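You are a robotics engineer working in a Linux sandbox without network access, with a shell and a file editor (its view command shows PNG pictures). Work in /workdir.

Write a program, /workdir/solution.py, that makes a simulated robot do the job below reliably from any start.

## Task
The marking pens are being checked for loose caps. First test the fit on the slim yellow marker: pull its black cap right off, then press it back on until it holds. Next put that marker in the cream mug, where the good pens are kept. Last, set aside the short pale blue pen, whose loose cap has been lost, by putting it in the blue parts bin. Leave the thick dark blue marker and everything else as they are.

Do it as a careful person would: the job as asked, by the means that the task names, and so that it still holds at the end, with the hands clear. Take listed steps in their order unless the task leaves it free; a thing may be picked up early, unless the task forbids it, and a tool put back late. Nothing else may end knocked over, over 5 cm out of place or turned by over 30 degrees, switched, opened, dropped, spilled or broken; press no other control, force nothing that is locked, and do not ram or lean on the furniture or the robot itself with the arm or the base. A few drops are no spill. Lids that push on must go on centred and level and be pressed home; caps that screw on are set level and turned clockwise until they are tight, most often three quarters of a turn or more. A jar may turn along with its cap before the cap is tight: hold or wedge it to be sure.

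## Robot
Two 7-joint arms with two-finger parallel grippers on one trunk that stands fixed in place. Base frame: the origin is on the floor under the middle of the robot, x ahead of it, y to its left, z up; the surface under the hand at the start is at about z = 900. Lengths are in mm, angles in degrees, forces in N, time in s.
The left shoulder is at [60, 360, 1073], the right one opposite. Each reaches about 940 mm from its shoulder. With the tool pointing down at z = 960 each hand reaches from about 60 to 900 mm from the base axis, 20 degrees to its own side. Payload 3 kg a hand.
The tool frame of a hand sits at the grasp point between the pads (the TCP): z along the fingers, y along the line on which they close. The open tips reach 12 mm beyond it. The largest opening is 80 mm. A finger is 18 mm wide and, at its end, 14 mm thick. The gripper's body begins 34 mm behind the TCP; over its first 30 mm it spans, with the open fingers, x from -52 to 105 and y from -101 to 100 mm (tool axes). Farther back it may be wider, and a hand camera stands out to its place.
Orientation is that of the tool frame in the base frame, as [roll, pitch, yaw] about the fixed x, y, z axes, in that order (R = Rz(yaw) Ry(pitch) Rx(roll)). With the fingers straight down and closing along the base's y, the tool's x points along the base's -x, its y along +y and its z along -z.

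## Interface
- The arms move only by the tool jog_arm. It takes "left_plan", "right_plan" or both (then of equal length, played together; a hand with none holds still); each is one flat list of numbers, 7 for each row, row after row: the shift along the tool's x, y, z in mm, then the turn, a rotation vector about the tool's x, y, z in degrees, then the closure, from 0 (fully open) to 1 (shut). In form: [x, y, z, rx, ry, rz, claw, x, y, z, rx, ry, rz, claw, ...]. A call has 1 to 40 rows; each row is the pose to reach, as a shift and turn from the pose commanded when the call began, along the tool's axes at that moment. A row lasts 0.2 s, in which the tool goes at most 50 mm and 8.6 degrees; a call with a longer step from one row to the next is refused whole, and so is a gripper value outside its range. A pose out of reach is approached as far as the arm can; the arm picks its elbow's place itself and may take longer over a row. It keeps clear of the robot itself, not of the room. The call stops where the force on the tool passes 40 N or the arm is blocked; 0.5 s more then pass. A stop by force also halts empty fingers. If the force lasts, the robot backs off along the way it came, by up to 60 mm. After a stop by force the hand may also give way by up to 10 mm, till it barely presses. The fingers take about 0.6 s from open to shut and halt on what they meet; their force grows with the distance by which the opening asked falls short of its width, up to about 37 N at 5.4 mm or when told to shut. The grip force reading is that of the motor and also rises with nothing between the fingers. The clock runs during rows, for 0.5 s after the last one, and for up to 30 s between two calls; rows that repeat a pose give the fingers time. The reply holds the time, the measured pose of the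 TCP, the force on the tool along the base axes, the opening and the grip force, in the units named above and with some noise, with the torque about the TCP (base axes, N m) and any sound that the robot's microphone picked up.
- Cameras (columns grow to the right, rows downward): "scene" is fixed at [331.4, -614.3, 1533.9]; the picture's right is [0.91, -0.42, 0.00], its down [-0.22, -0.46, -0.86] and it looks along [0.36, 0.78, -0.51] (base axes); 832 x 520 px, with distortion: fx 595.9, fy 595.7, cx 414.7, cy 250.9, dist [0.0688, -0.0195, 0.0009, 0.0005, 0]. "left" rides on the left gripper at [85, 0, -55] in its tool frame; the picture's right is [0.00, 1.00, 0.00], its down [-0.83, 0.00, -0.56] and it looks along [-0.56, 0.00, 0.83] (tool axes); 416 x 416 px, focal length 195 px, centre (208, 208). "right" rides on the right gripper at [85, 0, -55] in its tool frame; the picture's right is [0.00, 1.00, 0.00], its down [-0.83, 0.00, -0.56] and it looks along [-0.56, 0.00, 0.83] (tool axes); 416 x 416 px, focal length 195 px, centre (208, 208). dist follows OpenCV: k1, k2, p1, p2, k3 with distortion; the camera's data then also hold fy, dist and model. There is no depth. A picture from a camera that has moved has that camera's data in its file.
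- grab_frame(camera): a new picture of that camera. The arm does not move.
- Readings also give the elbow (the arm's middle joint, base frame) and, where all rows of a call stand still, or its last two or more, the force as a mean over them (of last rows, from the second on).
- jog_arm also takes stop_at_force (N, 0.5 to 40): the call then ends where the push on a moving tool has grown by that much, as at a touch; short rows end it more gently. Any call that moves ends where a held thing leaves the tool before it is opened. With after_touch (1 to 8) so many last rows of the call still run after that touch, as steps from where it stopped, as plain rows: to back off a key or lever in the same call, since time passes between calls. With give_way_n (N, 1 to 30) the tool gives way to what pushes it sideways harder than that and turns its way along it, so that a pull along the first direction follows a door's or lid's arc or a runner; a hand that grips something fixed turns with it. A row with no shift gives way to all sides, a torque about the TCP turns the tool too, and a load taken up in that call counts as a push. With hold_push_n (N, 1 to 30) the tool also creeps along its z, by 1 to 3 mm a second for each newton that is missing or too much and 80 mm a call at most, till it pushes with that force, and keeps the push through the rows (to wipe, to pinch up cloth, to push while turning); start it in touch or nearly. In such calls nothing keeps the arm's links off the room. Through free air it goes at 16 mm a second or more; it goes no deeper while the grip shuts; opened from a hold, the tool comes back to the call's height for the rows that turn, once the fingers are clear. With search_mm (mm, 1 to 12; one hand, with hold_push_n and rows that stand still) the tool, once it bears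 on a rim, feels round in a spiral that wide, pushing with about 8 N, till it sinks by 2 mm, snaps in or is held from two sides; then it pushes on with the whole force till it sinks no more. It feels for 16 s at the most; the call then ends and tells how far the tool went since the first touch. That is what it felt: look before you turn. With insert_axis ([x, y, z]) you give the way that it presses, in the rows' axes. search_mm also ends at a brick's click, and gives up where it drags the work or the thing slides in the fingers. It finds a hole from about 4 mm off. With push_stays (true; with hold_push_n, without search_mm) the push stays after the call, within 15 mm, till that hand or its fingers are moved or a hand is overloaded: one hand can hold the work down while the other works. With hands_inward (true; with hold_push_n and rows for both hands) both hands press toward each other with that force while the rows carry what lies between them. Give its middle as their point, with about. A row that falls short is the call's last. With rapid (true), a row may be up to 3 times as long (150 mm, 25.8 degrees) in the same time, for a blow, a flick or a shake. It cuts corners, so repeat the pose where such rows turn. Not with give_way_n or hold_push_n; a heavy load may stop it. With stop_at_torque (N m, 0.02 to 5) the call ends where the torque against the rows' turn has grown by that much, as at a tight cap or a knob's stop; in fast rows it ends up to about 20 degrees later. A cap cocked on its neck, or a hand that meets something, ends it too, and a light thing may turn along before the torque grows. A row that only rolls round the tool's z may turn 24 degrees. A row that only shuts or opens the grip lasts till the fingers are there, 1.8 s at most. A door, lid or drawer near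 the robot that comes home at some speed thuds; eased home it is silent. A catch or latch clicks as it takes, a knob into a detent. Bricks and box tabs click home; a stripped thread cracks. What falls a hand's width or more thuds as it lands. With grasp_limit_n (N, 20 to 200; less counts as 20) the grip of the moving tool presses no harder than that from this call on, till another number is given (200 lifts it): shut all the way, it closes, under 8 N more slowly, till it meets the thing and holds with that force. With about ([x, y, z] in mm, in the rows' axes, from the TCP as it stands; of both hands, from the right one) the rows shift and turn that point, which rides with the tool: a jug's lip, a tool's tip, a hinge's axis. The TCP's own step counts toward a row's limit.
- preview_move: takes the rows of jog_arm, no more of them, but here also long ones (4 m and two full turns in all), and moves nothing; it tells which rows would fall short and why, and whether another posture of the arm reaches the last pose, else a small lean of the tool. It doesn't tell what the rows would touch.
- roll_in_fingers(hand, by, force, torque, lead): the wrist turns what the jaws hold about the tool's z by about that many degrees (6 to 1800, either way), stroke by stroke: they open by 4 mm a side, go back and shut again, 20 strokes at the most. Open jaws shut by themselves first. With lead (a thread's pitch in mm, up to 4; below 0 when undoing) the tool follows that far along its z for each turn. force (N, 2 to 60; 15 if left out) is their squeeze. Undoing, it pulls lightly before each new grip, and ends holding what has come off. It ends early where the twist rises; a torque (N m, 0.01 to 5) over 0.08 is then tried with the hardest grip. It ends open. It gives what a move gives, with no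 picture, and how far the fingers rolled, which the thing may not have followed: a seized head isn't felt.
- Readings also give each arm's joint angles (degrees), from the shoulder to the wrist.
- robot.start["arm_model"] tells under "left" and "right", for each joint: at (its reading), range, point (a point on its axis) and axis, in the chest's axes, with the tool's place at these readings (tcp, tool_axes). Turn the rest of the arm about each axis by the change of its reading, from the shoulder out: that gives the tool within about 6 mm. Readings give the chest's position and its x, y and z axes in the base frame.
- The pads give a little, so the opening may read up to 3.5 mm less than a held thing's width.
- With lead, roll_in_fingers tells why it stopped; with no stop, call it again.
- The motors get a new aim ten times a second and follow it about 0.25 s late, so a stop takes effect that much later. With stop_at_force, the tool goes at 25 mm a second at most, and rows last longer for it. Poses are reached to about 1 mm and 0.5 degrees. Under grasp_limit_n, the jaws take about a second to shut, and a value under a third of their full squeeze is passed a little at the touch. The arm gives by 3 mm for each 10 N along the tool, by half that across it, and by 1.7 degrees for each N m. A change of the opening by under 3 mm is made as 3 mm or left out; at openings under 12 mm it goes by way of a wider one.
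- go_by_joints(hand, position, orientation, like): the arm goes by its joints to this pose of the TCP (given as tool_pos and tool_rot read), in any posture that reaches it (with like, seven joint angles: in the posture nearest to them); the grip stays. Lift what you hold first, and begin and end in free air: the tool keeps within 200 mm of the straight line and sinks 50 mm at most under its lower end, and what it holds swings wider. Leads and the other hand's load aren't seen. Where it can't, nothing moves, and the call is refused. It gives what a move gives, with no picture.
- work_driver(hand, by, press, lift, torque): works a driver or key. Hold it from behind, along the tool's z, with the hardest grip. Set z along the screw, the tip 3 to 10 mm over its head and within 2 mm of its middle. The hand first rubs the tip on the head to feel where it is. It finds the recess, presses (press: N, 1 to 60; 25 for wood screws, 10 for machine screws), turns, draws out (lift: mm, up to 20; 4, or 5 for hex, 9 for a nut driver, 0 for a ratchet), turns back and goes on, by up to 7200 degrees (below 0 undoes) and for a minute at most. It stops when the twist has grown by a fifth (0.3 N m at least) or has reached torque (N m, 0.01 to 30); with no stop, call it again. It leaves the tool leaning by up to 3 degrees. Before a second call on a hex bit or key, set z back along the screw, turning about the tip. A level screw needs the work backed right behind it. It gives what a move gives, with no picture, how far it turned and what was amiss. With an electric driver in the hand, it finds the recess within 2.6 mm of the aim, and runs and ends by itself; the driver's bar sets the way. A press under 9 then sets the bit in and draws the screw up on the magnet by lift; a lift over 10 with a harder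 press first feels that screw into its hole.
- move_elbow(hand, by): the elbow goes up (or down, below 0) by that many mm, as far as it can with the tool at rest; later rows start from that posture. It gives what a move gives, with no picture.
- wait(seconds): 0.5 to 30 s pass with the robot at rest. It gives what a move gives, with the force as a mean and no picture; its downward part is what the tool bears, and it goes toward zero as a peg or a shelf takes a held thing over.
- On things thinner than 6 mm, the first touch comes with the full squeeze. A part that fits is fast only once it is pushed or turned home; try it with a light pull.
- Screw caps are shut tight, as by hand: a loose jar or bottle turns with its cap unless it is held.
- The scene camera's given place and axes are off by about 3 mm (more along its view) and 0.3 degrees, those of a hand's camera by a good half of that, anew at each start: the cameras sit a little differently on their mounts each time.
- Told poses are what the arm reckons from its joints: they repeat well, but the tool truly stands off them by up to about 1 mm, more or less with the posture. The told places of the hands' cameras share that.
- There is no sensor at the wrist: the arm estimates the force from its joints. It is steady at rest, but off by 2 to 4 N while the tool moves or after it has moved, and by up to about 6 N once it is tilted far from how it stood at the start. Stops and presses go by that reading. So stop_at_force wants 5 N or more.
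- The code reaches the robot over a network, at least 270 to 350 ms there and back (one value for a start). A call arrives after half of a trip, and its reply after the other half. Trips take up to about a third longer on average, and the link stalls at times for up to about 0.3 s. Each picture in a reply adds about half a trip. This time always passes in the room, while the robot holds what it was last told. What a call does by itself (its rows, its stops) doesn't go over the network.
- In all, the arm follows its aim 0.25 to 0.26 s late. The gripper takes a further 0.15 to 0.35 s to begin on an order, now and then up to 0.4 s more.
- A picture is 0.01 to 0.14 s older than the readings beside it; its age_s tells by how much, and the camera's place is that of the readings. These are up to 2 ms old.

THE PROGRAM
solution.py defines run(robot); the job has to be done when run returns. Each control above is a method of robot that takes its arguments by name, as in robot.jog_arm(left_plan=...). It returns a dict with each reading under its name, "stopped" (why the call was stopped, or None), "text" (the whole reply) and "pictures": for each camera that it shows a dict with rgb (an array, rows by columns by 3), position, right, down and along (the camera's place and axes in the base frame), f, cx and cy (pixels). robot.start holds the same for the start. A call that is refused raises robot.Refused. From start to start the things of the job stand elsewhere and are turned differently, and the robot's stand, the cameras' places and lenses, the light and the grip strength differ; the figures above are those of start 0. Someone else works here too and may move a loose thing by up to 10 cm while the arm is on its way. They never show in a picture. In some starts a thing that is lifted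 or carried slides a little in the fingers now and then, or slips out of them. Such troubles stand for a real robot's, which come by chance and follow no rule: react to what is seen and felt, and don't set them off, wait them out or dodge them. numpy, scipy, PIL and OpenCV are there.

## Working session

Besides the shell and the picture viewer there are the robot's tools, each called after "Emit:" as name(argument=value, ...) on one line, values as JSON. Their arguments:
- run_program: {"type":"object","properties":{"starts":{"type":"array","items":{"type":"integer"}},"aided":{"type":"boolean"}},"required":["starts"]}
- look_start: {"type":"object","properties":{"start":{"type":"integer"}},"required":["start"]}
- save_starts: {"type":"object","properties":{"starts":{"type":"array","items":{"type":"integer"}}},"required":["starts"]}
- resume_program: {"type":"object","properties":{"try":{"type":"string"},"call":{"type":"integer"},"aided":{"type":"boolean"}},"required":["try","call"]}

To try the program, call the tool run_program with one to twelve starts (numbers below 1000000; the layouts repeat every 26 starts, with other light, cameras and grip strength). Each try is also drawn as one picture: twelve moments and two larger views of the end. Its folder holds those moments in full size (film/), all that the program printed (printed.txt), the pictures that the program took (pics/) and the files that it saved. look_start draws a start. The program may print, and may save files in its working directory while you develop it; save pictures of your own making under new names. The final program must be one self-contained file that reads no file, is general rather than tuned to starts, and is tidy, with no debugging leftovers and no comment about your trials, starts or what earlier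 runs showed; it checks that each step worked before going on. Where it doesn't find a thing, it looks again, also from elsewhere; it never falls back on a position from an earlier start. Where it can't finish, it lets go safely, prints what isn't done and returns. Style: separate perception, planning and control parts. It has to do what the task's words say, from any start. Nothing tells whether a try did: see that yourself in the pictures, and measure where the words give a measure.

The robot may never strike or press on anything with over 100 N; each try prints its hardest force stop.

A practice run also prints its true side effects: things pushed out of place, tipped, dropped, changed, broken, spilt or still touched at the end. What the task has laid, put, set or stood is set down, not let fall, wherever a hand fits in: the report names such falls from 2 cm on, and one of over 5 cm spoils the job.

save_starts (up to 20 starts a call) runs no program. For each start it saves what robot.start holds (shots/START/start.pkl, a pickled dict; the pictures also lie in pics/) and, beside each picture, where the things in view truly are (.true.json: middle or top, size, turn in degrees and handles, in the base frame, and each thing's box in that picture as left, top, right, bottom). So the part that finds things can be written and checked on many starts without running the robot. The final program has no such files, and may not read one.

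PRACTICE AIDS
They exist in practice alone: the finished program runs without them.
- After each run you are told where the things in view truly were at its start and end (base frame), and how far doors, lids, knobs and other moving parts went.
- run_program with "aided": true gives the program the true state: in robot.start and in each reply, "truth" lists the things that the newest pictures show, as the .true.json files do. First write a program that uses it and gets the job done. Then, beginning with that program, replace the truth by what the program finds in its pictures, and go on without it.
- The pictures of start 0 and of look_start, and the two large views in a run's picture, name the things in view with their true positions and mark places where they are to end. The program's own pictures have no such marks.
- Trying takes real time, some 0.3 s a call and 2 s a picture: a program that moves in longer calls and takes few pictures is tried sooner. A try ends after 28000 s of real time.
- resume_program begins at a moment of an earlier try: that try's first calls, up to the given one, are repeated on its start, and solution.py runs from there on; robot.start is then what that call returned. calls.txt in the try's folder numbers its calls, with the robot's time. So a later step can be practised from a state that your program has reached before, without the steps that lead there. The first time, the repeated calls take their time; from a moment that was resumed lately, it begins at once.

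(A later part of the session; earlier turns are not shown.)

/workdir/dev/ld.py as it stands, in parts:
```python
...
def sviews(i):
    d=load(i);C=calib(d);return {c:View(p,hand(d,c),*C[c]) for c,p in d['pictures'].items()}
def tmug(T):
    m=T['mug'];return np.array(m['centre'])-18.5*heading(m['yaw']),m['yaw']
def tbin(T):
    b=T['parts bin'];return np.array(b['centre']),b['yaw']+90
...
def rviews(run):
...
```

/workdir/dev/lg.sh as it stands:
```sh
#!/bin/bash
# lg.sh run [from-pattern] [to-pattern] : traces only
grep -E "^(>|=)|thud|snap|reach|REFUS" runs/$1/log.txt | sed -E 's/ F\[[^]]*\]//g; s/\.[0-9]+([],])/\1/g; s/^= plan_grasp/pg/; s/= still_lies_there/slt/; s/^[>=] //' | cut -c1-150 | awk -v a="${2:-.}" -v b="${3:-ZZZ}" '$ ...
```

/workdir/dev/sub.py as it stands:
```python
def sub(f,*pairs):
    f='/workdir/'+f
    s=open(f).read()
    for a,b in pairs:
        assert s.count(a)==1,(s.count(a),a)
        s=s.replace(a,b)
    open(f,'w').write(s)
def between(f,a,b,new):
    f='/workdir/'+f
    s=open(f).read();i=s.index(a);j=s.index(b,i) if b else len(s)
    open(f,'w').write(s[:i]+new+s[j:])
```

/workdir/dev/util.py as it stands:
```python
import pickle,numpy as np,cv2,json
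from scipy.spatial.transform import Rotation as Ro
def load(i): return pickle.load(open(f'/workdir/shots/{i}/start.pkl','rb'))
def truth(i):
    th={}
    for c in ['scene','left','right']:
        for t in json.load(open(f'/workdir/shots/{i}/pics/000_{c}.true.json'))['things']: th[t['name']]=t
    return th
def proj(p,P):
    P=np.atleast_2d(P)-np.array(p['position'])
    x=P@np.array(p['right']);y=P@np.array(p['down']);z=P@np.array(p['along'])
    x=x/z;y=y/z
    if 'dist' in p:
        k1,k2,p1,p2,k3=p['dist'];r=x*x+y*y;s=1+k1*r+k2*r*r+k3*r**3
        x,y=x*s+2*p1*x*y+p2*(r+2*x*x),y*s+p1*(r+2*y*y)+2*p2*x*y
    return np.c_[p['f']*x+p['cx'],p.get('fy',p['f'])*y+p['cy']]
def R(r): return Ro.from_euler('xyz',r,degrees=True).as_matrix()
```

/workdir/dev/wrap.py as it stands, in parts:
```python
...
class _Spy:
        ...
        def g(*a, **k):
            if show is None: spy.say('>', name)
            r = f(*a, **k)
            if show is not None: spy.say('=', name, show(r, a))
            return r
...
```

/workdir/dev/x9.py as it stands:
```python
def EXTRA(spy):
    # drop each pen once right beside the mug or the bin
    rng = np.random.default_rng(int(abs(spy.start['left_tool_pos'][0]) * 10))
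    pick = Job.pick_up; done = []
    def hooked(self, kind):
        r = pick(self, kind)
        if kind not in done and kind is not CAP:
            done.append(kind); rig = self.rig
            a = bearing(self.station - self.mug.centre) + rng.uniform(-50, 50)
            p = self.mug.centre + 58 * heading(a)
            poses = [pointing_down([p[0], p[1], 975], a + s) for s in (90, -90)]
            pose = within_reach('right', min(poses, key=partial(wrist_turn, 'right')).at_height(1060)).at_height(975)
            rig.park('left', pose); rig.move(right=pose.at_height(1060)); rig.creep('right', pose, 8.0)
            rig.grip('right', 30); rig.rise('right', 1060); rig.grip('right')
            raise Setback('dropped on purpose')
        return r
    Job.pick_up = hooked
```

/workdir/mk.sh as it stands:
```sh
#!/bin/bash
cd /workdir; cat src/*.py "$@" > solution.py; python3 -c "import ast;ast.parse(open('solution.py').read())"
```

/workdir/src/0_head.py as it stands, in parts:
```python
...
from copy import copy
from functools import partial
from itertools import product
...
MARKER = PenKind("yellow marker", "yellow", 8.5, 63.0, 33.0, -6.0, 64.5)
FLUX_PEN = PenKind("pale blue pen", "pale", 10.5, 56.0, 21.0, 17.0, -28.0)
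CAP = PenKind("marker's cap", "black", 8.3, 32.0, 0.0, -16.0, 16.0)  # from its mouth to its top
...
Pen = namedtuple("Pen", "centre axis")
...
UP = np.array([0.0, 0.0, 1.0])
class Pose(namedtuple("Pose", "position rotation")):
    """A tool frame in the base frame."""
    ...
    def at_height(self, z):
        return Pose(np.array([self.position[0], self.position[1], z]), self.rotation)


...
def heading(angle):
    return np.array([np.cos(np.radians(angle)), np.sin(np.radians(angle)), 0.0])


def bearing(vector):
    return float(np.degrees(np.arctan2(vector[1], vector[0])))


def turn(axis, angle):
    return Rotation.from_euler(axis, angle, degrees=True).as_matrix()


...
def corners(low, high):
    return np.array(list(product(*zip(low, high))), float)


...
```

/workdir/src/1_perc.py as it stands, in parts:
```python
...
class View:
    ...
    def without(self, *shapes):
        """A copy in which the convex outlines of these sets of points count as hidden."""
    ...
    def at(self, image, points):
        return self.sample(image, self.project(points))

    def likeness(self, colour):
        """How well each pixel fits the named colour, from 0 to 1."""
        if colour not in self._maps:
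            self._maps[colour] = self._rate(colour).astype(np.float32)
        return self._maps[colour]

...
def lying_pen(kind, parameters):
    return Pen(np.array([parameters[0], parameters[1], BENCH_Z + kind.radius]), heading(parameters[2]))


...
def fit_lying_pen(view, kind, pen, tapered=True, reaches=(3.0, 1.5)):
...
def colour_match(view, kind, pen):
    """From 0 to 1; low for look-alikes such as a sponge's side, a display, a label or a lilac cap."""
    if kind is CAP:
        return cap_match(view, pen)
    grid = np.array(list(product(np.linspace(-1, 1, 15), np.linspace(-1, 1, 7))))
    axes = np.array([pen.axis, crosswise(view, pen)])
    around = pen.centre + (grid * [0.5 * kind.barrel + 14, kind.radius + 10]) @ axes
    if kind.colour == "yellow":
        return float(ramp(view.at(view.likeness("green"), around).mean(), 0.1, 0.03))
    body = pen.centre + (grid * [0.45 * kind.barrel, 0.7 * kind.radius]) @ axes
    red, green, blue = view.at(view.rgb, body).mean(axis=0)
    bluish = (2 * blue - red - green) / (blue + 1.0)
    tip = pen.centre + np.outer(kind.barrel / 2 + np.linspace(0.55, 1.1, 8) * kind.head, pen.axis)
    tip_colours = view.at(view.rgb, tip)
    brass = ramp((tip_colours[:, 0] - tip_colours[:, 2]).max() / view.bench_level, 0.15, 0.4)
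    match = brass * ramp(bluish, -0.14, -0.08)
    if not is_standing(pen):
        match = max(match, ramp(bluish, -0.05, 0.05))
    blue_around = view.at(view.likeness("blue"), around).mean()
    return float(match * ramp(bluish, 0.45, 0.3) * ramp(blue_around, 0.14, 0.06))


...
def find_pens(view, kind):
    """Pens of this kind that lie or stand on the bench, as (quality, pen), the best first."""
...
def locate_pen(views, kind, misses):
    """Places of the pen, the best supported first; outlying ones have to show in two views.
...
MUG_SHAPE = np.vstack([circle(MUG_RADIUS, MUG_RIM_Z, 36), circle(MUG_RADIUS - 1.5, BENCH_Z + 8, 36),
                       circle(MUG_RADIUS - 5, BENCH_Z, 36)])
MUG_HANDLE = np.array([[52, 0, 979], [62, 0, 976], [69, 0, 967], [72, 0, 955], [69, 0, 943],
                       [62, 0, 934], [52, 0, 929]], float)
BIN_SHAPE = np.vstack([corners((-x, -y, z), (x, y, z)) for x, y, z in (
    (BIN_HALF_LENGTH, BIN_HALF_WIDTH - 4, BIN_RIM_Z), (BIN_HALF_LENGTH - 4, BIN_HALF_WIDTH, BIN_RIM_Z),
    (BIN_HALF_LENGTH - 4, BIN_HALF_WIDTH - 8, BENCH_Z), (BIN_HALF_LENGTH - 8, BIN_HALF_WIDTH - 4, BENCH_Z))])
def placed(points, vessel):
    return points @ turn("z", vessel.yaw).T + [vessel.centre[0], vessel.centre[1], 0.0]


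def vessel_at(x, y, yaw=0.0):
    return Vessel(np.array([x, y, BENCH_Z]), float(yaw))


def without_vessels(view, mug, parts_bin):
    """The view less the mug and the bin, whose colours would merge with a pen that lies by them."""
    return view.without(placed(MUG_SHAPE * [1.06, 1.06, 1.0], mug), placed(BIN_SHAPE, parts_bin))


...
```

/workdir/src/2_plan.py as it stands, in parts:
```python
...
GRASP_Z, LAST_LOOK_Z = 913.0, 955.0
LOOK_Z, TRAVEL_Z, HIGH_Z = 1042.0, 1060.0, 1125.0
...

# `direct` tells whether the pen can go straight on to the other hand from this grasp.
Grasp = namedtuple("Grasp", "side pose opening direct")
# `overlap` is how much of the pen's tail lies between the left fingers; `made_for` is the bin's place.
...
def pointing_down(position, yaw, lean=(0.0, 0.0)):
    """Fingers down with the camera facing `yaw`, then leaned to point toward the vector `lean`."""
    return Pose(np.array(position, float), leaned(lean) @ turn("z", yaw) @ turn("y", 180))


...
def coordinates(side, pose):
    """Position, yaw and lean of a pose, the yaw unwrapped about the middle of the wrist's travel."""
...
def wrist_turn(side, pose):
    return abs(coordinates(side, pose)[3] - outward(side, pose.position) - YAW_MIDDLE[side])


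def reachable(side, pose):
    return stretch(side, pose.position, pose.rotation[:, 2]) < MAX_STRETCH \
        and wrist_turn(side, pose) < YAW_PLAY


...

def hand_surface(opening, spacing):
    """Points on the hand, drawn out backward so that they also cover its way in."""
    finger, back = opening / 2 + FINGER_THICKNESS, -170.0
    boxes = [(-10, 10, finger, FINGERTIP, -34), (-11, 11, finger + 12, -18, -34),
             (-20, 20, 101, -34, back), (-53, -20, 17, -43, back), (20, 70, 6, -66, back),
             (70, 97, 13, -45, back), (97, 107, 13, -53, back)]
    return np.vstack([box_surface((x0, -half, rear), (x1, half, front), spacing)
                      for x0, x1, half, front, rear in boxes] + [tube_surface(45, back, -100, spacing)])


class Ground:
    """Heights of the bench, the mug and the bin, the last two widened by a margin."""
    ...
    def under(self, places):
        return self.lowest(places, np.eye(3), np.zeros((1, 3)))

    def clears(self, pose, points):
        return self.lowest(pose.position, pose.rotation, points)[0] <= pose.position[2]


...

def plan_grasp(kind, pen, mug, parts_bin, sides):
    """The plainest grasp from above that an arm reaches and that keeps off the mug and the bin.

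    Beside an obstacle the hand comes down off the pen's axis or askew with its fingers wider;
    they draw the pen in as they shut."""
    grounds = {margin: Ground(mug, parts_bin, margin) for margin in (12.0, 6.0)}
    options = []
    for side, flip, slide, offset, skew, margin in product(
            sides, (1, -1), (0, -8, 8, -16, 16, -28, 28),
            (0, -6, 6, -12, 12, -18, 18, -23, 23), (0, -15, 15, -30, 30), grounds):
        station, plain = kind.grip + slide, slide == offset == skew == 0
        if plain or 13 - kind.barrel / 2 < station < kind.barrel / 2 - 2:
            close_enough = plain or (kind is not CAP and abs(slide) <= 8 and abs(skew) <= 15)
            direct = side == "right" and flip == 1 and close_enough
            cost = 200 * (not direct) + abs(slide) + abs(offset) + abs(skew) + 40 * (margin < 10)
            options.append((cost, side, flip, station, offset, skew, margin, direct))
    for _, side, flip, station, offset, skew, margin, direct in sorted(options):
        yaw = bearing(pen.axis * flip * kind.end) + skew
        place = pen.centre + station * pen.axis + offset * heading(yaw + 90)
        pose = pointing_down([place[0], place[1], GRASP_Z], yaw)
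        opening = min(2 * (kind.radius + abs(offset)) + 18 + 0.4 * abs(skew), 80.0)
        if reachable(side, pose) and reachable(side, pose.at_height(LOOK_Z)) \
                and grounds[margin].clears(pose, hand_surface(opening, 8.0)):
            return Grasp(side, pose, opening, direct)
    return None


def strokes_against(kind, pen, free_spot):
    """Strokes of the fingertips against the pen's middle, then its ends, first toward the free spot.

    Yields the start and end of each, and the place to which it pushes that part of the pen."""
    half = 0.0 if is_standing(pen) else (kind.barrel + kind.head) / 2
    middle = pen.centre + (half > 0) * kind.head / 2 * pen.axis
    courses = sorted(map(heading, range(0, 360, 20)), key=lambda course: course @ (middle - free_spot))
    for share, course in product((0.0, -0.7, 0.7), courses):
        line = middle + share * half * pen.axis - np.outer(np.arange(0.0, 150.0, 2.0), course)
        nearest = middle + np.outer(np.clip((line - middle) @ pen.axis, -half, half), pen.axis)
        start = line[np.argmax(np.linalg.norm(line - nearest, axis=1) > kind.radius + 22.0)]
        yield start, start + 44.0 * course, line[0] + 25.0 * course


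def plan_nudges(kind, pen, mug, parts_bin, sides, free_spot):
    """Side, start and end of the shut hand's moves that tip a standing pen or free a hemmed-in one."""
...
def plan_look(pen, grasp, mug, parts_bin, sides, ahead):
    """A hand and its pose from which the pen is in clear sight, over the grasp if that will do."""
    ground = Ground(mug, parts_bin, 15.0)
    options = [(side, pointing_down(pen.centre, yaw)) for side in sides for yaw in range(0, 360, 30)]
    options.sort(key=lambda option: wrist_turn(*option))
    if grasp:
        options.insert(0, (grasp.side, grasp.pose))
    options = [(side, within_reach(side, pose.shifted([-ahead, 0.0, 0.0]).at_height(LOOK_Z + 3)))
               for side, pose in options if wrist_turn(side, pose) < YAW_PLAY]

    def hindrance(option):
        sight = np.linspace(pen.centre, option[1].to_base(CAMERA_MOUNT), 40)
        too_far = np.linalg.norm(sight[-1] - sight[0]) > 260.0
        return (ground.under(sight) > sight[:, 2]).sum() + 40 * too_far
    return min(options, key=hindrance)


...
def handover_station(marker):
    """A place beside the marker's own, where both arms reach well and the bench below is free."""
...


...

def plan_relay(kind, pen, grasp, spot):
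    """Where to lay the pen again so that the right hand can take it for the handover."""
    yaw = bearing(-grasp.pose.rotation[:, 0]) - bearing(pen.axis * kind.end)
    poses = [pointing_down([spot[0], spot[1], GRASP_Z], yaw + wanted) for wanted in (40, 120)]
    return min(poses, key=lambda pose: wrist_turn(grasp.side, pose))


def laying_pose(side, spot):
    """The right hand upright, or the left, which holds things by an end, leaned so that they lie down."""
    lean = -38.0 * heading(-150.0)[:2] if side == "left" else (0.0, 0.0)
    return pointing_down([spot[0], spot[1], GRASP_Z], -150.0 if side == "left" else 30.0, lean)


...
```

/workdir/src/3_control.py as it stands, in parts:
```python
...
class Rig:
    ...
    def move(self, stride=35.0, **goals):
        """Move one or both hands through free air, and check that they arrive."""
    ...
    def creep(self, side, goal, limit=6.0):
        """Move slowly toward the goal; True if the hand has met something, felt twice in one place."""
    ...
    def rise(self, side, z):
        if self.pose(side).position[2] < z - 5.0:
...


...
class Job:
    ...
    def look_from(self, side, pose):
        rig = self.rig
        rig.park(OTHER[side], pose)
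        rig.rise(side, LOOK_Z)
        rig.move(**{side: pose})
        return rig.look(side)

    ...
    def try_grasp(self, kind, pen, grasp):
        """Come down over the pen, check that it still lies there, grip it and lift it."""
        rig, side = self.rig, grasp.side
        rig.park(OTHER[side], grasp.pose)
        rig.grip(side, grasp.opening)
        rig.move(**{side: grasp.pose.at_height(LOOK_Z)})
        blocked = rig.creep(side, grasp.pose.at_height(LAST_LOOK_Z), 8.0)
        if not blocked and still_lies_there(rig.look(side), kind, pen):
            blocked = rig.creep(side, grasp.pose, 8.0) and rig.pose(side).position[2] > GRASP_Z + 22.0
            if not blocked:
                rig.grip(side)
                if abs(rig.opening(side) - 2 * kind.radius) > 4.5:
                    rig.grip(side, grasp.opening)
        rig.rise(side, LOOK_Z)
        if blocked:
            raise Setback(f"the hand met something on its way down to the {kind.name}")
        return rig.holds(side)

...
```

```bash
cd /workdir; for r in 032_start2 032_start9; do echo $r; dev/lg.sh $r "marker_in_mug" | cut -c1-2500; done; dev/lg.sh 032_start4 marker_in_mug | cut -c1-800; ls runs/032_start4 | tr '\n' ' '; cat dev/pm.py; cat dev/ld.py
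```

```text
032_start2
marker_in_mug True|look_at_bin mug [558,136] bin [817,102,-6]|plan_bin_entry [845,131,961,-96,29,10] ov25.0 fall 24.6|present|measure|pg right [543,-131,913,214] 39 True pen [529,-141]|pg right [535,-129,913,213] 39 True pen [521,-139]|try_grasp|slt False|measure|pg right [535,-129,913,213] 39 True pen [521,-139]|pg right [464,-79,913,233] 63 True pen [463,-100]|pg right [465,-79,913,233] 63 True pen [465,-100]|try_grasp|slt True|242 t588 l[479,300,1260] w27.2 R[534,84,1007] w30.2  heard: thud|recover|clear_hands|present|measure|pg None|pg None|nudge|pg None|pg None|nudge|pg None|pg None|nudge|pg None|pg None|nudge|pg left [614,47,913,-16] 80 False pen [596,76]|pg None|pg None|nudge|pg None|pg None|pg None|nudge|pg left [620,65,913,-6] 75 False pen [597,86]|pg None|pg None|nudge|clear_hands
032_start9
marker_in_mug True|look_at_bin mug [602,89] bin [885,10,-20]|plan_bin_entry [845,47,963,-127,22,12] ov25.0 fall 26.1|present|measure|pg right [587,-173,913,213] 39 True pen [572,-183]|pg right [587,-178,913,213] 39 True pen [573,-187]|try_grasp|slt True|222 t563 l[480,299,1259] w27.3 R[602,31,1007] w30.0  heard: thud|recover|clear_hands|plan_bin_entry [847,65,965,-102,18,6] ov25.0 fall 27.2|present|measure|pg None|pg None|pg None|nudge|pg None|pg None|pg None|pg None|nudge|pg None|pg None|nudge|pg None|pg None|pg None|nudge|clear_hands
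marker_in_mug True|look_at_bin mug [644,131] bin [835,-2,12]|plan_bin_entry [845,32,963,-79,23,12] ov25.0 fall 26.2|present|measure|pg right [537,-173,913,213] 39 True pen [523,-182]|pg right [534,-178,913,213] 39 True pen [520,-187]|try_grasp|slt True|recover|clear_hands|plan_bin_entry [787,0,965,-84,17,8] ov25.0 fall 27.1|present|measure|clear_hands
calls.txt film film.png log.txt p01_left.pkl p02_right.pkl p03_right.pkl p04_scene.pkl p05_left.pkl p06_right.pkl p07_scene.pkl p08_left.pkl p09_right.pkl p10_right.pkl p11_right.pkl p12_left.pkl p13_left.pkl p14_left.pkl p15_scene.pkl p16_right.pkl p17_right.pkl p18_scene.pkl p19_left.pkl p20_right.pkl p21_scene.pkl p22_left.pkl p23_right.pkl p24_scene.pkl p25_left.pkl p26_right.pkl p27_scene.pkl p28_left.pkl p29_right.pkl p30_scene.pkl p31_left.pkl p32_right.pkl p33_scene.pkl p34_left.pkl p35_right.pkl p36_scene.pkl p37_left.pkl p38_right.pkl pics printed.txt solution.py start.pkl import pickle,cv2,numpy as np,sys,glob
# pm.py run ncols numbers...
r,n=sys.argv[1],int(sys.argv[2]);ims=[]
for k in sys.argv[3:]:
    rr=r
    if ':' in k: rr,k=k.split(':')
    f=glob.glob(f'/workdir/runs/{rr}/p{int(k):02d}_*.pkl')[0];im=pickle.load(open(f,'rb'))['pic']['rgb'][:,:,::-1].copy()
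    if im.shape[0]!=416: im=cv2.resize(im,(666,416))[:,125:541].copy()
    cv2.putText(im,rr[4:]+' '+f.split('/')[-1][:-4],(4,410),0,.5,(0,255,255));ims.append(im)
while len(ims)%n: ims.append(ims[0]*0)
cv2.imwrite('/workdir/dev/z.png',np.vstack([np.hstack(ims[i:i+n]) for i in range(0,len(ims),n)]))
import sys,time,glob;sys.path.insert(0,'/workdir/dev')
from util import load,truth,pickle,json
exec(''.join(open(f).read() for f in sorted(glob.glob('/workdir/src/*.py'))))
cv2.setNumThreads(1)
np.set_printoptions(precision=1,suppress=True,linewidth=170)
def hand(st,c): return None if c=='scene' else Hand(Pose(np.array(st[c+'_tool_pos']),Rotation.from_euler('xyz',st[c+'_tool_rot'],degrees=True).as_matrix()),st[c+'_grip_width'])
def calib(d):
    C={}
    for c,p in d['pictures'].items():
        v=View(p,hand(d,c));C[c]=(v.gains,np.zeros(3) if c=='scene' else find_mount_error(v))
    return C
def sviews(i):
    d=load(i);C=calib(d);return {c:View(p,hand(d,c),*C[c]) for c,p in d['pictures'].items()}
def tmug(T):
    m=T['mug'];return np.array(m['centre'])-18.5*heading(m['yaw']),m['yaw']
def tbin(T):
    b=T['parts bin'];return np.array(b['centre']),b['yaw']+90
def perr(pen,kind,T):
    t=T['bullet marker' if kind is MARKER else 'flux pen'];d=pen.centre-t['centre']
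    return np.array([d@pen.axis,d@np.cross(UP,pen.axis),bearing(pen.axis)])
def rviews(run):
    i=int(run.split('start')[1]);out=[]
    f=f'/workdir/runs/{run}/start.pkl'
    C=calib(pickle.load(open(f,'rb')) if glob.glob(f) else load(i))
    for f in sorted(glob.glob(f'/workdir/runs/{run}/p*.pkl')):
        d=pickle.load(open(f,'rb'));c=f.split('_')[-1][:-4]
        v=View(d['pic'],hand(d['state'],c),*C[c]);v.T=dict(truth(i%26));v.T.update({t['name']:t for t in d['truth'] or []});v.name=f.split('/')[-1][:-4];v.state=d['state'];out.append(v)
    return out
```

```bash
cd /workdir; python3 dev/pm.py 032_start4 4 22 23 25 26 28 29 31 32; cp dev/z.png dev/z1.png; ls runs/032_start2/p9*.pkl runs/032_start9/p7[4-9]*; python3 dev/pm.py 032_start2 4 89 90 91 92 032_start9:74 032_start9:75 032_start9:76 032_start9:77
```

```text
runs/032_start2/p90_right.pkl
runs/032_start2/p91_left.pkl
runs/032_start2/p92_right.pkl
runs/032_start9/p74_left.pkl
runs/032_start9/p75_right.pkl
runs/032_start9/p76_right.pkl
runs/032_start9/p77_right.pkl
```

View /workdir/dev/z1.png

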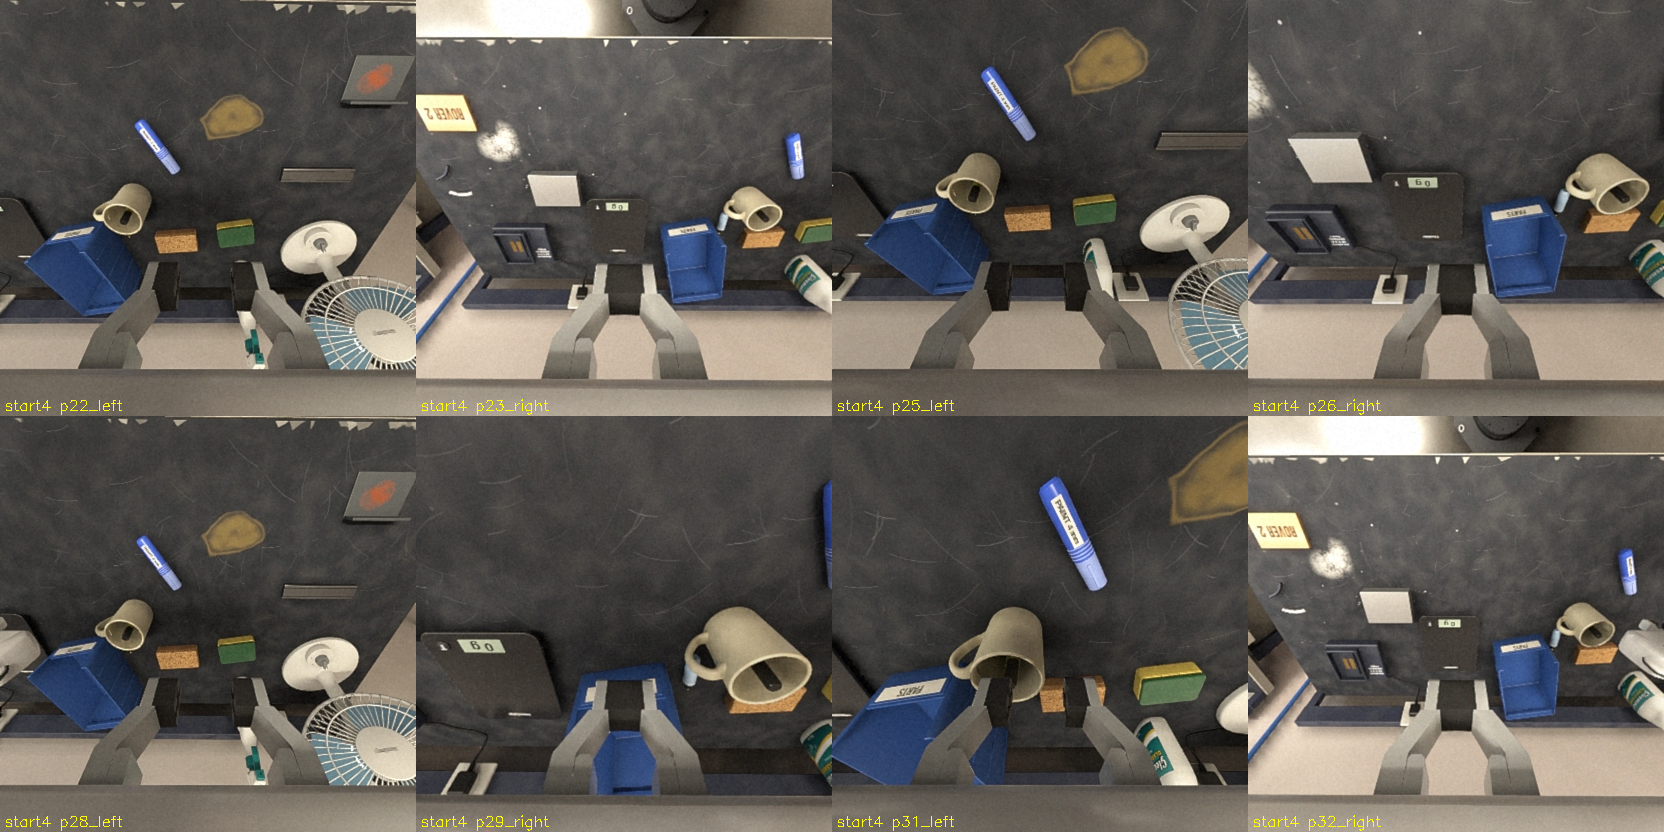

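View /workdir/dev/z.png

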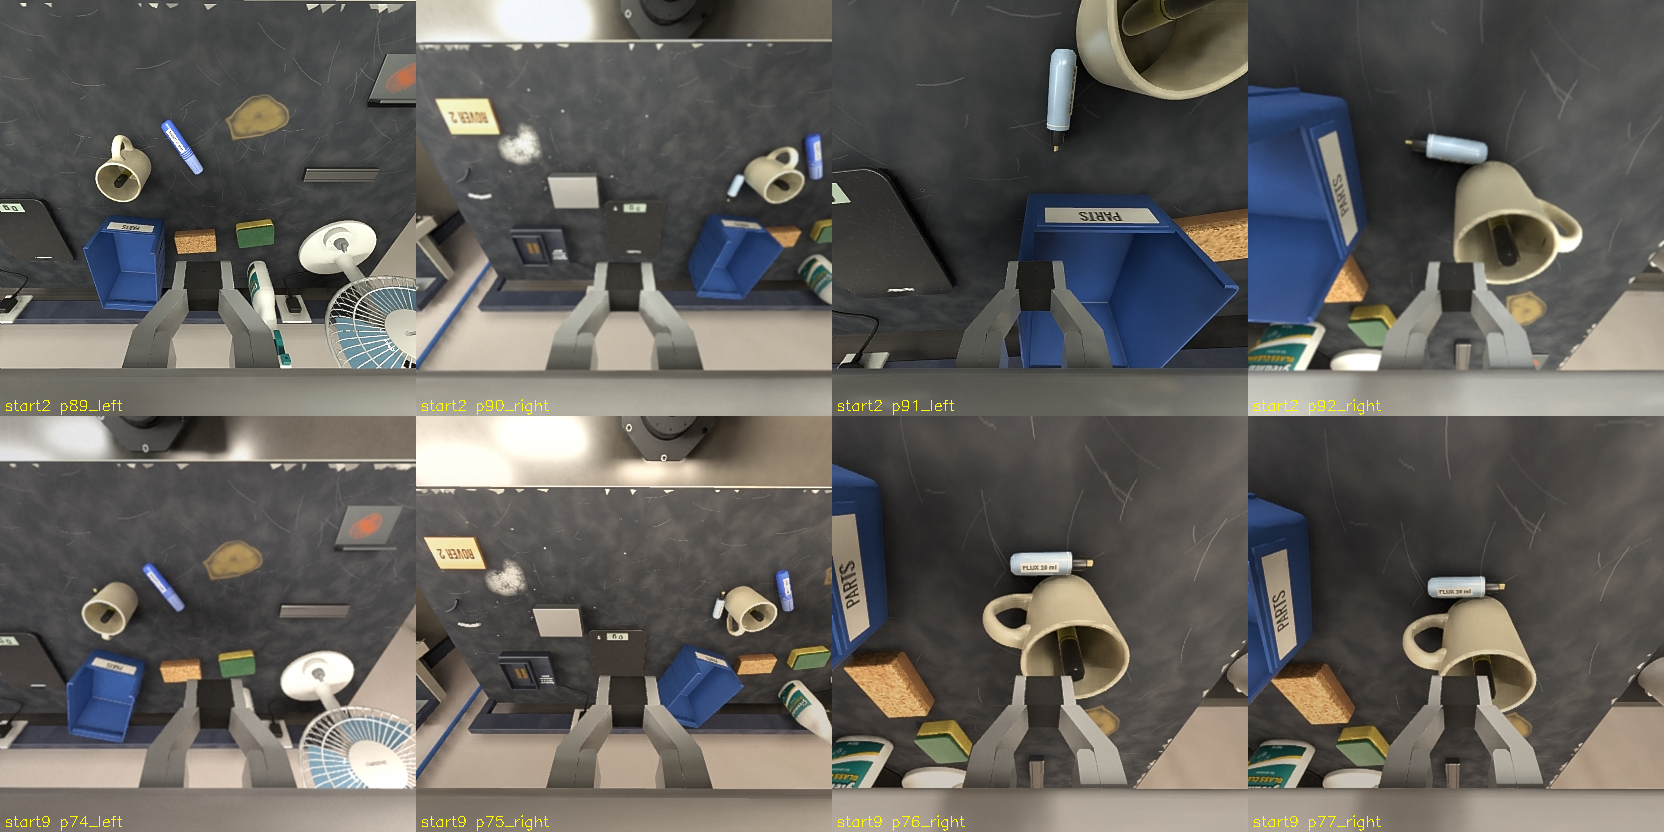

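```bash
cd /workdir; nproc; cat > dev/t35.py <<'E'
exec(open('/workdir/dev/ld.py').read())
from functools import lru_cache
from multiprocessing import Pool
hs=lru_cache(None)(hand_surface)
def feas(kind,pen,g,tilt):
    for side,flip,slide,offset,skew in product(('right','left'),(1,-1),(0,-8,8,-16,16,-28,28),(0,-6,6,-12,12,-18,18,-23,23),(0,-15,15,-30,30)):
        station=kind.grip+slide
        if not 13-kind.barrel/2<station<kind.barrel/2-2: continue
        yaw=bearing(pen.axis*flip*kind.end)+skew
        place=pen.centre+station*pen.axis+offset*heading(yaw+90)
        pose=pointing_down([place[0],place[1],GRASP_Z+0.09*abs(tilt)],yaw,-tilt*heading(yaw)[:2])
        opening=min(2*(kind.radius+abs(offset))+18+0.4*abs(skew),80.)
        if g.clears(pose,hs(opening,8.0)) and reachable(side,pose) and reachable(side,pose.at_height(LOOK_Z)): return True
    return False
def one(k):
    rng=np.random.default_rng(k);i=k%26
    T=truth(i);c,y=tmug(T);mug=vessel_at(*c[:2],y);c,y=tbin(T);b=vessel_at(*c[:2],y)
    st=handover_station(Pen(np.array(T['bullet marker']['centre']),UP))
    kind=(MARKER,FLUX_PEN)[k%2];g=Ground(mug,b,6.);g0=Ground(mug,b,4.)
    while 1:
        p=mug.centre+rng.uniform(43,100)*heading(bearing(st-mug.centre)+rng.uniform(-90,90))
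        pen=lying_pen(kind,(p[0],p[1],rng.uniform(0,360)))
        pts=pen.centre+np.outer(np.linspace(-kind.barrel/2,kind.barrel/2+kind.head,12),pen.axis)
        if g0.under(pts).max()<=900: break
    return [feas(kind,pen,g,t) for t in (0,25,-25,40,-40)]
with Pool(4) as P: R=np.array(P.map(one,range(104)))
print(R.mean(0),R[:,:3].any(1).mean(),R[:,[0,3,4]].any(1).mean(),R[:,[0,3]].any(1).mean(),R.any(1).mean())
E
time python3 dev/t35.py
```

```text
2
[0.5 0.6 0.6 0.7 0. ] 0.625 0.7211538461538461 0.7211538461538461 0.7307692307692307
real	0m51.286s
user	1m37.621s
sys	0m1.598s
```

```bash
cd /workdir; python3 - <<'E'
import sys; sys.path.insert(0,'dev')
from sub import *
between('src/2_plan.py',"def plan_grasp(","def strokes_against(",'''def plan_grasp(kind, pen, mug, parts_bin, sides):
    """The plainest grasp from above that an arm reaches and that keeps off the mug and the bin.

    Beside an obstacle the hand comes down leaned, or off the pen's axis or askew with its fingers
    wider; they draw the pen in as they shut."""
    grounds = {margin: Ground(mug, parts_bin, margin) for margin in (12.0, 6.0)}
    options = []
    for side, flip, slide, offset, skew, tilt, margin in product(
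            sides, (1, -1), (0, -8, 8, -16, 16, -28, 28),
            (0, -6, 6, -12, 12, -18, 18, -23, 23), (0, -15, 15, -30, 30), (0, 40), grounds):
        station, plain = kind.grip + slide, slide == offset == skew == 0
        if plain or 13 - kind.barrel / 2 < station < kind.barrel / 2 - 2:
            close_enough = plain or (kind is not CAP and abs(slide) <= 8 and abs(skew) <= 15)
            direct = side == "right" and flip == 1 and tilt == 0 and close_enough
            cost = 200 * (not direct) + abs(slide) + abs(offset) + abs(skew) + tilt + 40 * (margin < 10)
            options.append((cost, side, flip, station, offset, skew, tilt, margin, direct))
    for _, side, flip, station, offset, skew, tilt, margin, direct in sorted(options):
        yaw = bearing(pen.axis * flip * kind.end) + skew
        place = pen.centre + station * pen.axis + offset * heading(yaw + 90)
        pose = pointing_down([place[0], place[1], GRASP_Z + 0.09 * tilt], yaw, -tilt * heading(yaw)[:2])
        opening, headroom = min(2 * (kind.radius + abs(offset)) + 18 + 0.4 * abs(skew), 80.0), 0.75 * tilt
        if reachable(side, pose) and reachable(side, pose.at_height(LOOK_Z + headroom)) \\
                and grounds[margin].clears(pose, hand_surface(opening, 8.0)):
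            return Grasp(side, pose, opening, headroom, direct)
    return None


''')
between('src/2_plan.py',"def plan_relay(","def laying_pose(",'''def plan_relay(kind, pen, grasp, spot):
    """Where to lay the pen again so that the right hand can take it for the handover."""
    place = spot * [1, 1, 0] + grasp.pose.position[2] * UP
    poses = [Pose(place, turn("z", wanted - bearing(pen.axis * kind.end)) @ grasp.pose.rotation)
             for wanted in range(0, 161, 40)]
    return min(poses, key=lambda pose: (not reachable(grasp.side, pose), wrist_turn(grasp.side, pose)))


''')
sub('src/2_plan.py',
("""# `direct` tells whether the pen can go straight on to the other hand from this grasp.
Grasp = namedtuple("Grasp", "side pose opening direct")""","""# `headroom` is the extra height that a leaned hand needs on its way in; `direct` tells whether
# the pen can go straight on to the other hand from this grasp.
Grasp = namedtuple("Grasp", "side pose opening headroom direct")"""),
("options.insert(0, (grasp.side, grasp.pose))","options.insert(0, (grasp.side, pointing_down(grasp.pose.position, bearing(-grasp.pose.rotation[:, 0]))))"),
("def hand_surface(opening, spacing):","@lru_cache(maxsize=None)\ndef hand_surface(opening, spacing):"),
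)
sub('src/2_plan.py',("""        options.insert(0, (grasp.side, pointing_down(grasp.pose.position, bearing(-grasp.pose.rotation[:, 0]))))""","""        upright = pointing_down(grasp.pose.position, bearing(-grasp.pose.rotation[:, 0]))
        options.insert(0, (grasp.side, upright))"""))
sub('src/0_head.py',("from functools import partial","from functools import lru_cache, partial"))
sub('src/1_perc.py',('blue_around = view.at(view.likeness("blue"), around).mean()','blue_around = view.at(view.likeness("blue") * view.free, around).mean()'))
sub('src/3_control.py',("""        rig.move(**{side: grasp.pose.at_height(LOOK_Z)})
        blocked = rig.creep(side, grasp.pose.at_height(LAST_LOOK_Z), 8.0)""","""        rig.move(**{side: grasp.pose.at_height(LOOK_Z + grasp.headroom)})
        blocked = rig.creep(side, grasp.pose.at_height(LAST_LOOK_Z + grasp.headroom), 8.0)"""),
("""        rig.rise(side, LOOK_Z)
        if blocked:""","""        rig.rise(side, LOOK_Z + grasp.headroom)
        if blocked:"""))
E
cat > dev/t36.py <<'E'
exec(open('/workdir/dev/ld.py').read())
V=rviews('032_start4');T=V[-1].T
c,y=tmug(T);mug=vessel_at(*c[:2],y);c,y=tbin(T);b=vessel_at(*c[:2],y)
for v in V[20:]:
    r=find_pens(without_vessels(v,mug,b),FLUX_PEN)
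    if r: print(v.name,[(round(q,2),p.centre[:2].round()) for q,p in r])
pen=r[0][1] if r else lying_pen(FLUX_PEN,(720,86,2))
t=time.time();print(plan_grasp(FLUX_PEN,pen,mug,b,['right','left']),time.time()-t)
print([(s,coordinates(s,a).round()) for s,a,e in plan_nudges(FLUX_PEN,pen,mug,b,['right','left'],np.array([560,-40,0]))])
for run,p in(('032_start2',(597,86,-8)),('032_start9',(602,48,170))):
    T=rviews(run)[-1].T;c,y=tmug(T);mug=vessel_at(*c[:2],y);c,y=tbin(T);b=vessel_at(*c[:2],y)
    g=plan_grasp(FLUX_PEN,lying_pen(FLUX_PEN,p),mug,b,['right','left']);print(run,g and (g.side,coordinates(g.side,g.pose),g[2:]))
bad=0
for i in range(26):
    T=truth(i);c,y=tmug(T);mug=vessel_at(*c[:2],y);c,y=tbin(T);b=vessel_at(*c[:2],y)
    r=locate_pen([without_vessels(v,mug,b) for v in sviews(i).values()],FLUX_PEN,())
    if len(r)!=1 or np.linalg.norm(r[0].centre-T['flux pen']['centre'])>20: print(i,[p.centre.round() for p in r],T['flux pen']['centre'])
E
python3 dev/t36.py; awk 'length>110{print FILENAME": "FNR}' src/*; ./mk.sh dev/wrap.py dev/x9.py
```

```text
None 1.0843956470489502
[]
032_start2 ('left', array([620.1,  70.6, 913. ,  -8. ,   0. ,  -0. ]), (63.0, 0.0, False))
032_start9 None
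14 [array([ 573., -133.,  910.]), array([ 920., -447.,  910.])] [582.0, -129.0, 910.0]
```

```bash
cd /workdir; cat > dev/t37.py <<'E'
exec(open('/workdir/dev/ld.py').read())
V=rviews('032_start4');T=V[-1].T
c,y=tmug(T);mug=vessel_at(*c[:2],y);c,y=tbin(T);b=vessel_at(*c[:2],y);print(mug,b)
for v in V[20:]:
    if 'right' in v.name:
        w=without_vessels(v,mug,b);pen,q=fit_lying_pen(w,FLUX_PEN,lying_pen(FLUX_PEN,(720,86,2)))
        pts=pen.centre+np.outer(np.linspace(-25,25,9),pen.axis)
        print(v.name,pen.centre,round(q,2),round(colour_match(w,FLUX_PEN,pen),2),round(colour_match(v,FLUX_PEN,pen),2),w.at(w.free,pts).mean().round(2),w.at(w.likeness('pale'),pts).mean().round(2),w.at(w.rgb,pts).mean(0), len(find_pens(w,FLUX_PEN)))
E
python3 dev/t37.py
```

```text
Vessel(centre=array([644.4, 128.4, 900. ]), yaw=-85.0) Vessel(centre=array([837.,  -3., 900.]), yaw=13.0)
p23_right [722.3  89.  910.5] 0.79 1.0 1.0 1.0 1.0 [174.6 196.4 214. ] 0
p26_right [724.8  90.2 910.5] 0.71 1.0 1.0 1.0 1.0 [160.7 182.4 199. ] 0
p29_right [720.8  86.8 910.5] 0.53 0.82 0.82 1.0 0.81 [150.2 157.4 155.4] 0
p32_right [722.3  89.  910.5] 0.76 1.0 1.0 1.0 0.99 [158.3 178.7 197.8] 0
p35_right [721.   89.1 910.5] 0.84 0.22 0.0 0.78 0.92 [134.2 157.9 184.7] 0
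p38_right [721.8  87.8 910.5] 0.71 1.0 1.0 1.0 0.98 [172.2 190.2 200.9] 0
```

```bash
cd /workdir; python3 - <<'E'
import sys; sys.path.insert(0,'dev')
from sub import *
sub('src/1_perc.py',('view.likeness("blue") * view.free, around)','view.likeness("blue"), around)'),
("""    return view.without(placed(MUG_SHAPE * [1.06, 1.06, 1.0], mug), placed(BIN_SHAPE, parts_bin))""",
"""    handle = (MUG_HANDLE[:, None] + corners((-16, -8, -7), (7, 8, 7))).reshape(-1, 3)
    return view.without(placed(MUG_SHAPE * [1.06, 1.06, 1.0], mug), placed(handle, mug),
                        placed(BIN_SHAPE, parts_bin))"""))
E
python3 dev/t36.py; cat >> dev/t36.py <<'E'
    r=locate_pen([without_vessels(v,mug,b) for v in sviews(i).values()],MARKER,())
    if len(r)!=1 or np.linalg.norm(r[0].centre-T['bullet marker']['centre'])>20: print('M',i,[p.centre.round() for p in r],T['bullet marker']['centre'])
E
python3 dev/t36.py | grep ^M; ./mk.sh dev/wrap.py dev/x9.py
```

```text
p23_right [(np.float64(0.91), array([723.,  89.]))]
p26_right [(np.float64(0.8), array([720.,  88.]))]
p32_right [(np.float64(0.85), array([722.,  88.]))]
p38_right [(np.float64(0.64), array([723.,  88.]))]
None 1.0445656776428223
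[]
032_start2 ('left', array([620.1,  70.6, 913. ,  -8. ,   0. ,  -0. ]), (63.0, 0.0, False))
032_start9 None
14 [array([ 573., -133.,  910.]), array([ 920., -447.,  910.])] [582.0, -129.0, 910.0]
M 11 [array([588., -29., 908.])] [610.0, -32.0, 908.0]
```

Emit:
run_program(starts=[2,5,11,13], aided=true)

```text
start 2: the program ran to its end; ended at 308 s after 135 calls; force stops 0; side effects: none; picture: runs/033_start2/film.png
truly, at the start (base frame, mm): bullet marker middle [610.0, 18.0, 908.0], turned -90.0 degrees; mug middle [539.0, 137.0, 947.0], turned 172.0 degrees; flux pen middle [532.0, -129.0, 910.0], turned -67.0 degrees; parts bin middle [817.0, 103.0, 962.0], turned -97.0 degrees; spray bottle trigger middle [883.0, 460.0, 1125.0], turned to -0.0 degrees (shut 0.0, open 20.0); paint marker cap middle [555.0, 273.0, 912.0], turned -136.0 degrees; paint marker middle [517.0, 249.0, 912.0], turned -91.0 degrees; aluminium block middle [610.0, -340.0, 915.0], turned -90.0 degrees; kitchen scale tare button middle [664.0, -235.0, 919.0], slid to -0.0 (shut 0.0, open 2.0); sanding block middle [780.0, 270.0, 915.0], turned -85.0 degrees
truly, at the end (base frame, mm): bullet marker middle [524.0, 106.0, 908.0], turned -129.0 degrees; mug middle [543.0, 139.0, 947.0], turned 175.0 degrees; flux pen middle [532.0, -129.0, 910.0], turned -67.0 degrees; parts bin middle [817.0, 103.0, 962.0], turned -97.0 degrees; paint marker middle [517.0, 249.0, 912.0], turned -91.0 degrees; paint marker cap middle [555.0, 273.0, 912.0], turned -136.0 degrees; bullet marker cap middle [496.0, 128.0, 908.0], turned -129.0 degrees
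truly, parts that move: spray bottle trigger turns from 0 (shut) to 20 (open) degrees: -0 at the start, -0 to -0 on the way, -0 at the end; kitchen scale tare button slides from 0 (shut) to 2 (open) mm: -0 at the start, -0 to -0 on the way, -0 at the end; desk fan vanes turns from 0 (shut) to 180 (open) degrees: 0 at the start, 0 to 0 on the way, 0 at the end
Setback: a move was stopped (stopped in row 4 (right hand): the held thing left the tool; the commanded pose is now the measured one).
Setback: dropped on purpose.
Stopping, because the yellow marker is hemmed in.
Not done: test the marker's cap and put the marker in the mug; put the pale blue pen in the bin.
time 308.3 pics 36

start 5: the program ran to its end; ended at 65 s after 34 calls; force stops 0; side effects: none; picture: runs/033_start5/film.png
truly, at the start (base frame, mm): bullet marker middle [610.0, 68.0, 908.0], turned -90.0 degrees; mug middle [646.0, 186.0, 947.0], turned 82.0 degrees; flux pen middle [532.0, -79.0, 910.0], turned -67.0 degrees; parts bin middle [852.0, 80.0, 962.0], turned -97.0 degrees; paint marker cap middle [555.0, 323.0, 912.0], turned -136.0 degrees; paint marker middle [517.0, 299.0, 912.0], turned -91.0 degrees; spray bottle trigger middle [883.0, 510.0, 1125.0], turned to -0.0 degrees (shut 0.0, open 20.0); sanding block middle [780.0, 320.0, 915.0], turned -85.0 degrees; aluminium block middle [610.0, -290.0, 915.0], turned -90.0 degrees; sponge middle [750.0, 480.0, 916.0]; kitchen scale tare button middle [664.0, -185.0, 919.0], slid to -0.0 (shut 0.0, open 2.0); desk fan vanes middle [787.0, 714.0, 1165.0], turned to 0.0 degrees (shut 0.0, open 180.0); bullet marker cap middle [642.0, 83.0, 908.0], turned -134.0 degrees; spray bottle middle [920.0, 510.0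, 1035.0], turned 0.0 degrees
truly, at the end (base frame, mm): bullet marker middle [667.0, 121.0, 908.0], turned -82.0 degrees; mug middle [607.0, 241.0, 947.0], turned 86.0 degrees; flux pen middle [532.0, -79.0, 910.0], turned -67.0 degrees; parts bin middle [852.0, 80.0, 962.0], turned -97.0 degrees; paint marker middle [517.0, 299.0, 912.0], turned -91.0 degrees; paint marker cap middle [555.0, 323.0, 912.0], turned -136.0 degrees; aluminium block middle [610.0, -290.0, 915.0], turned -90.0 degrees
truly, parts that move: spray bottle trigger turns from 0 (shut) to 20 (open) degrees: -0 at the start, -0 to -0 on the way, -0 at the end; kitchen scale tare button slides from 0 (shut) to 2 (open) mm: -0 at the start, -0 to -0 on the way, -0 at the end; desk fan vanes turns from 0 (shut) to 180 (open) degrees: 0 at the start, 0 to 0 on the way, 0 at the end
Setback: dropped on purpose.
Stopping, because the yellow marker is hemmed in.
Not done: test the marker's cap and put the marker in the mug; put the pale blue pen in the bin.
time 65.2 pics 10

start 11: the program ran to its end; ended at 462 s after 216 calls; force stops 0; side effects: none; picture: runs/033_start11/film.png
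truly, at the start (base frame, mm): bullet marker middle [610.0, -32.0, 908.0], turned -90.0 degrees; mug middle [605.0, 339.0, 947.0], turned 129.0 degrees; flux pen middle [532.0, -179.0, 910.0], turned -67.0 degrees; parts bin middle [832.0, 18.0, 962.0], turned -180.0 degrees; spray bottle trigger middle [883.0, 410.0, 1125.0], turned to -0.0 degrees (shut 0.0, open 20.0); desk fan vanes middle [787.0, 614.0, 1165.0], turned to 0.0 degrees (shut 0.0, open 180.0); paint marker cap middle [555.0, 223.0, 912.0], turned -136.0 degrees; sponge middle [750.0, 380.0, 916.0]; kitchen scale tare button middle [664.0, -285.0, 919.0], slid to -0.0 (shut 0.0, open 2.0); paint marker middle [517.0, 199.0, 912.0], turned -91.0 degrees; sanding block middle [780.0, 220.0, 915.0], turned -85.0 degrees; aluminium block middle [610.0, -390.0, 915.0], turned -90.0 degrees; spray bottle middle [920.0, 410.0, 1035.0], turned 0.0 degrees
truly, at the end (base frame, mm): bullet marker middle [560.0, 263.0, 908.0], turned -131.0 degrees; mug middle [605.0, 339.0, 947.0], turned 129.0 degrees; flux pen middle [532.0, -179.0, 910.0], turned -67.0 degrees; parts bin middle [832.0, 18.0, 962.0], turned -180.0 degrees; bullet marker cap middle [533.0, 286.0, 908.0], turned -131.0 degrees; paint marker middle [517.0, 197.0, 912.0], turned -103.0 degrees; paint marker cap middle [559.0, 213.0, 912.0], turned -70.0 degrees; spray bottle trigger middle [883.0, 410.0, 1125.0], turned to -0.0 degrees (shut 0.0, open 20.0); guide rail middle [580.0, 550.0, 907.0], turned -90.0 degrees; sponge middle [750.0, 380.0, 916.0]; desk fan vanes middle [787.0, 614.0, 1165.0], turned to 0.0 degrees (shut 0.0, open 180.0)
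truly, parts that move: spray bottle trigger turns from 0 (shut) to 20 (open) degrees: -0 at the start, -0 to -0 on the way, -0 at the end; desk fan vanes turns from 0 (shut) to 180 (open) degrees: 0 at the start, 0 to 0 on the way, 0 at the end; kitchen scale tare button slides from 0 (shut) to 2 (open) mm: -0 at the start, -0 to -0 on the way, -0 at the end; desk fan speed dial turns from 0 (shut) to 120 (open) degrees: 0 at the start, 0 to 0 on the way, 0 at the end
Setback: dropped on purpose.
Setback: the hand met something on its way down to the yellow marker.
Stopping, because the yellow marker could not be picked up.
Not done: test the marker's cap and put the marker in the mug; put the pale blue pen in the bin.
time 461.6 pics 45

start 13: the program ran to its end; ended at 290 s after 130 calls; force stops 0; side effects: none; picture: runs/033_start13/film.png
truly, at the start (base frame, mm): bullet marker middle [660.0, 18.0, 908.0], turned -90.0 degrees; mug middle [716.0, 273.0, 947.0], turned -168.0 degrees; flux pen middle [582.0, -129.0, 910.0], turned -67.0 degrees; parts bin middle [932.0, 61.0, 962.0], turned -169.0 degrees; paint marker middle [567.0, 249.0, 912.0], turned -91.0 degrees; paint marker cap middle [605.0, 273.0, 912.0], turned -136.0 degrees; aluminium block middle [660.0, -340.0, 915.0], turned -90.0 degrees
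truly, at the end (base frame, mm): mug middle [716.0, 273.0, 947.0], turned -168.0 degrees; flux pen middle [882.0, 119.0, 914.0], turned 38.0 degrees; parts bin middle [932.0, 61.0, 962.0], turned -169.0 degrees; paint marker middle [567.0, 249.0, 912.0], turned -91.0 degrees; paint marker cap middle [605.0, 273.0, 912.0], turned -136.0 degrees; bullet marker cap middle [734.0, 277.0, 986.0], turned 130.0 degrees
truly, parts that move: spray bottle trigger turns from 0 (shut) to 20 (open) degrees: -0 at the start, -0 to -0 on the way, -0 at the end; desk fan vanes turns from 0 (shut) to 180 (open) degrees: 0 at the start, 0 to 0 on the way, 0 at the end; desk fan speed dial turns from 0 (shut) to 120 (open) degrees: 0 at the start, 0 to 0 on the way, 0 at the end; kitchen scale tare button slides from 0 (shut) to 2 (open) mm: -0 at the start, -0 to -0 on the way, -0 at the end
Setback: dropped on purpose.
Setback: dropped on purpose.
The job is done.
time 289.9 pics 29
```

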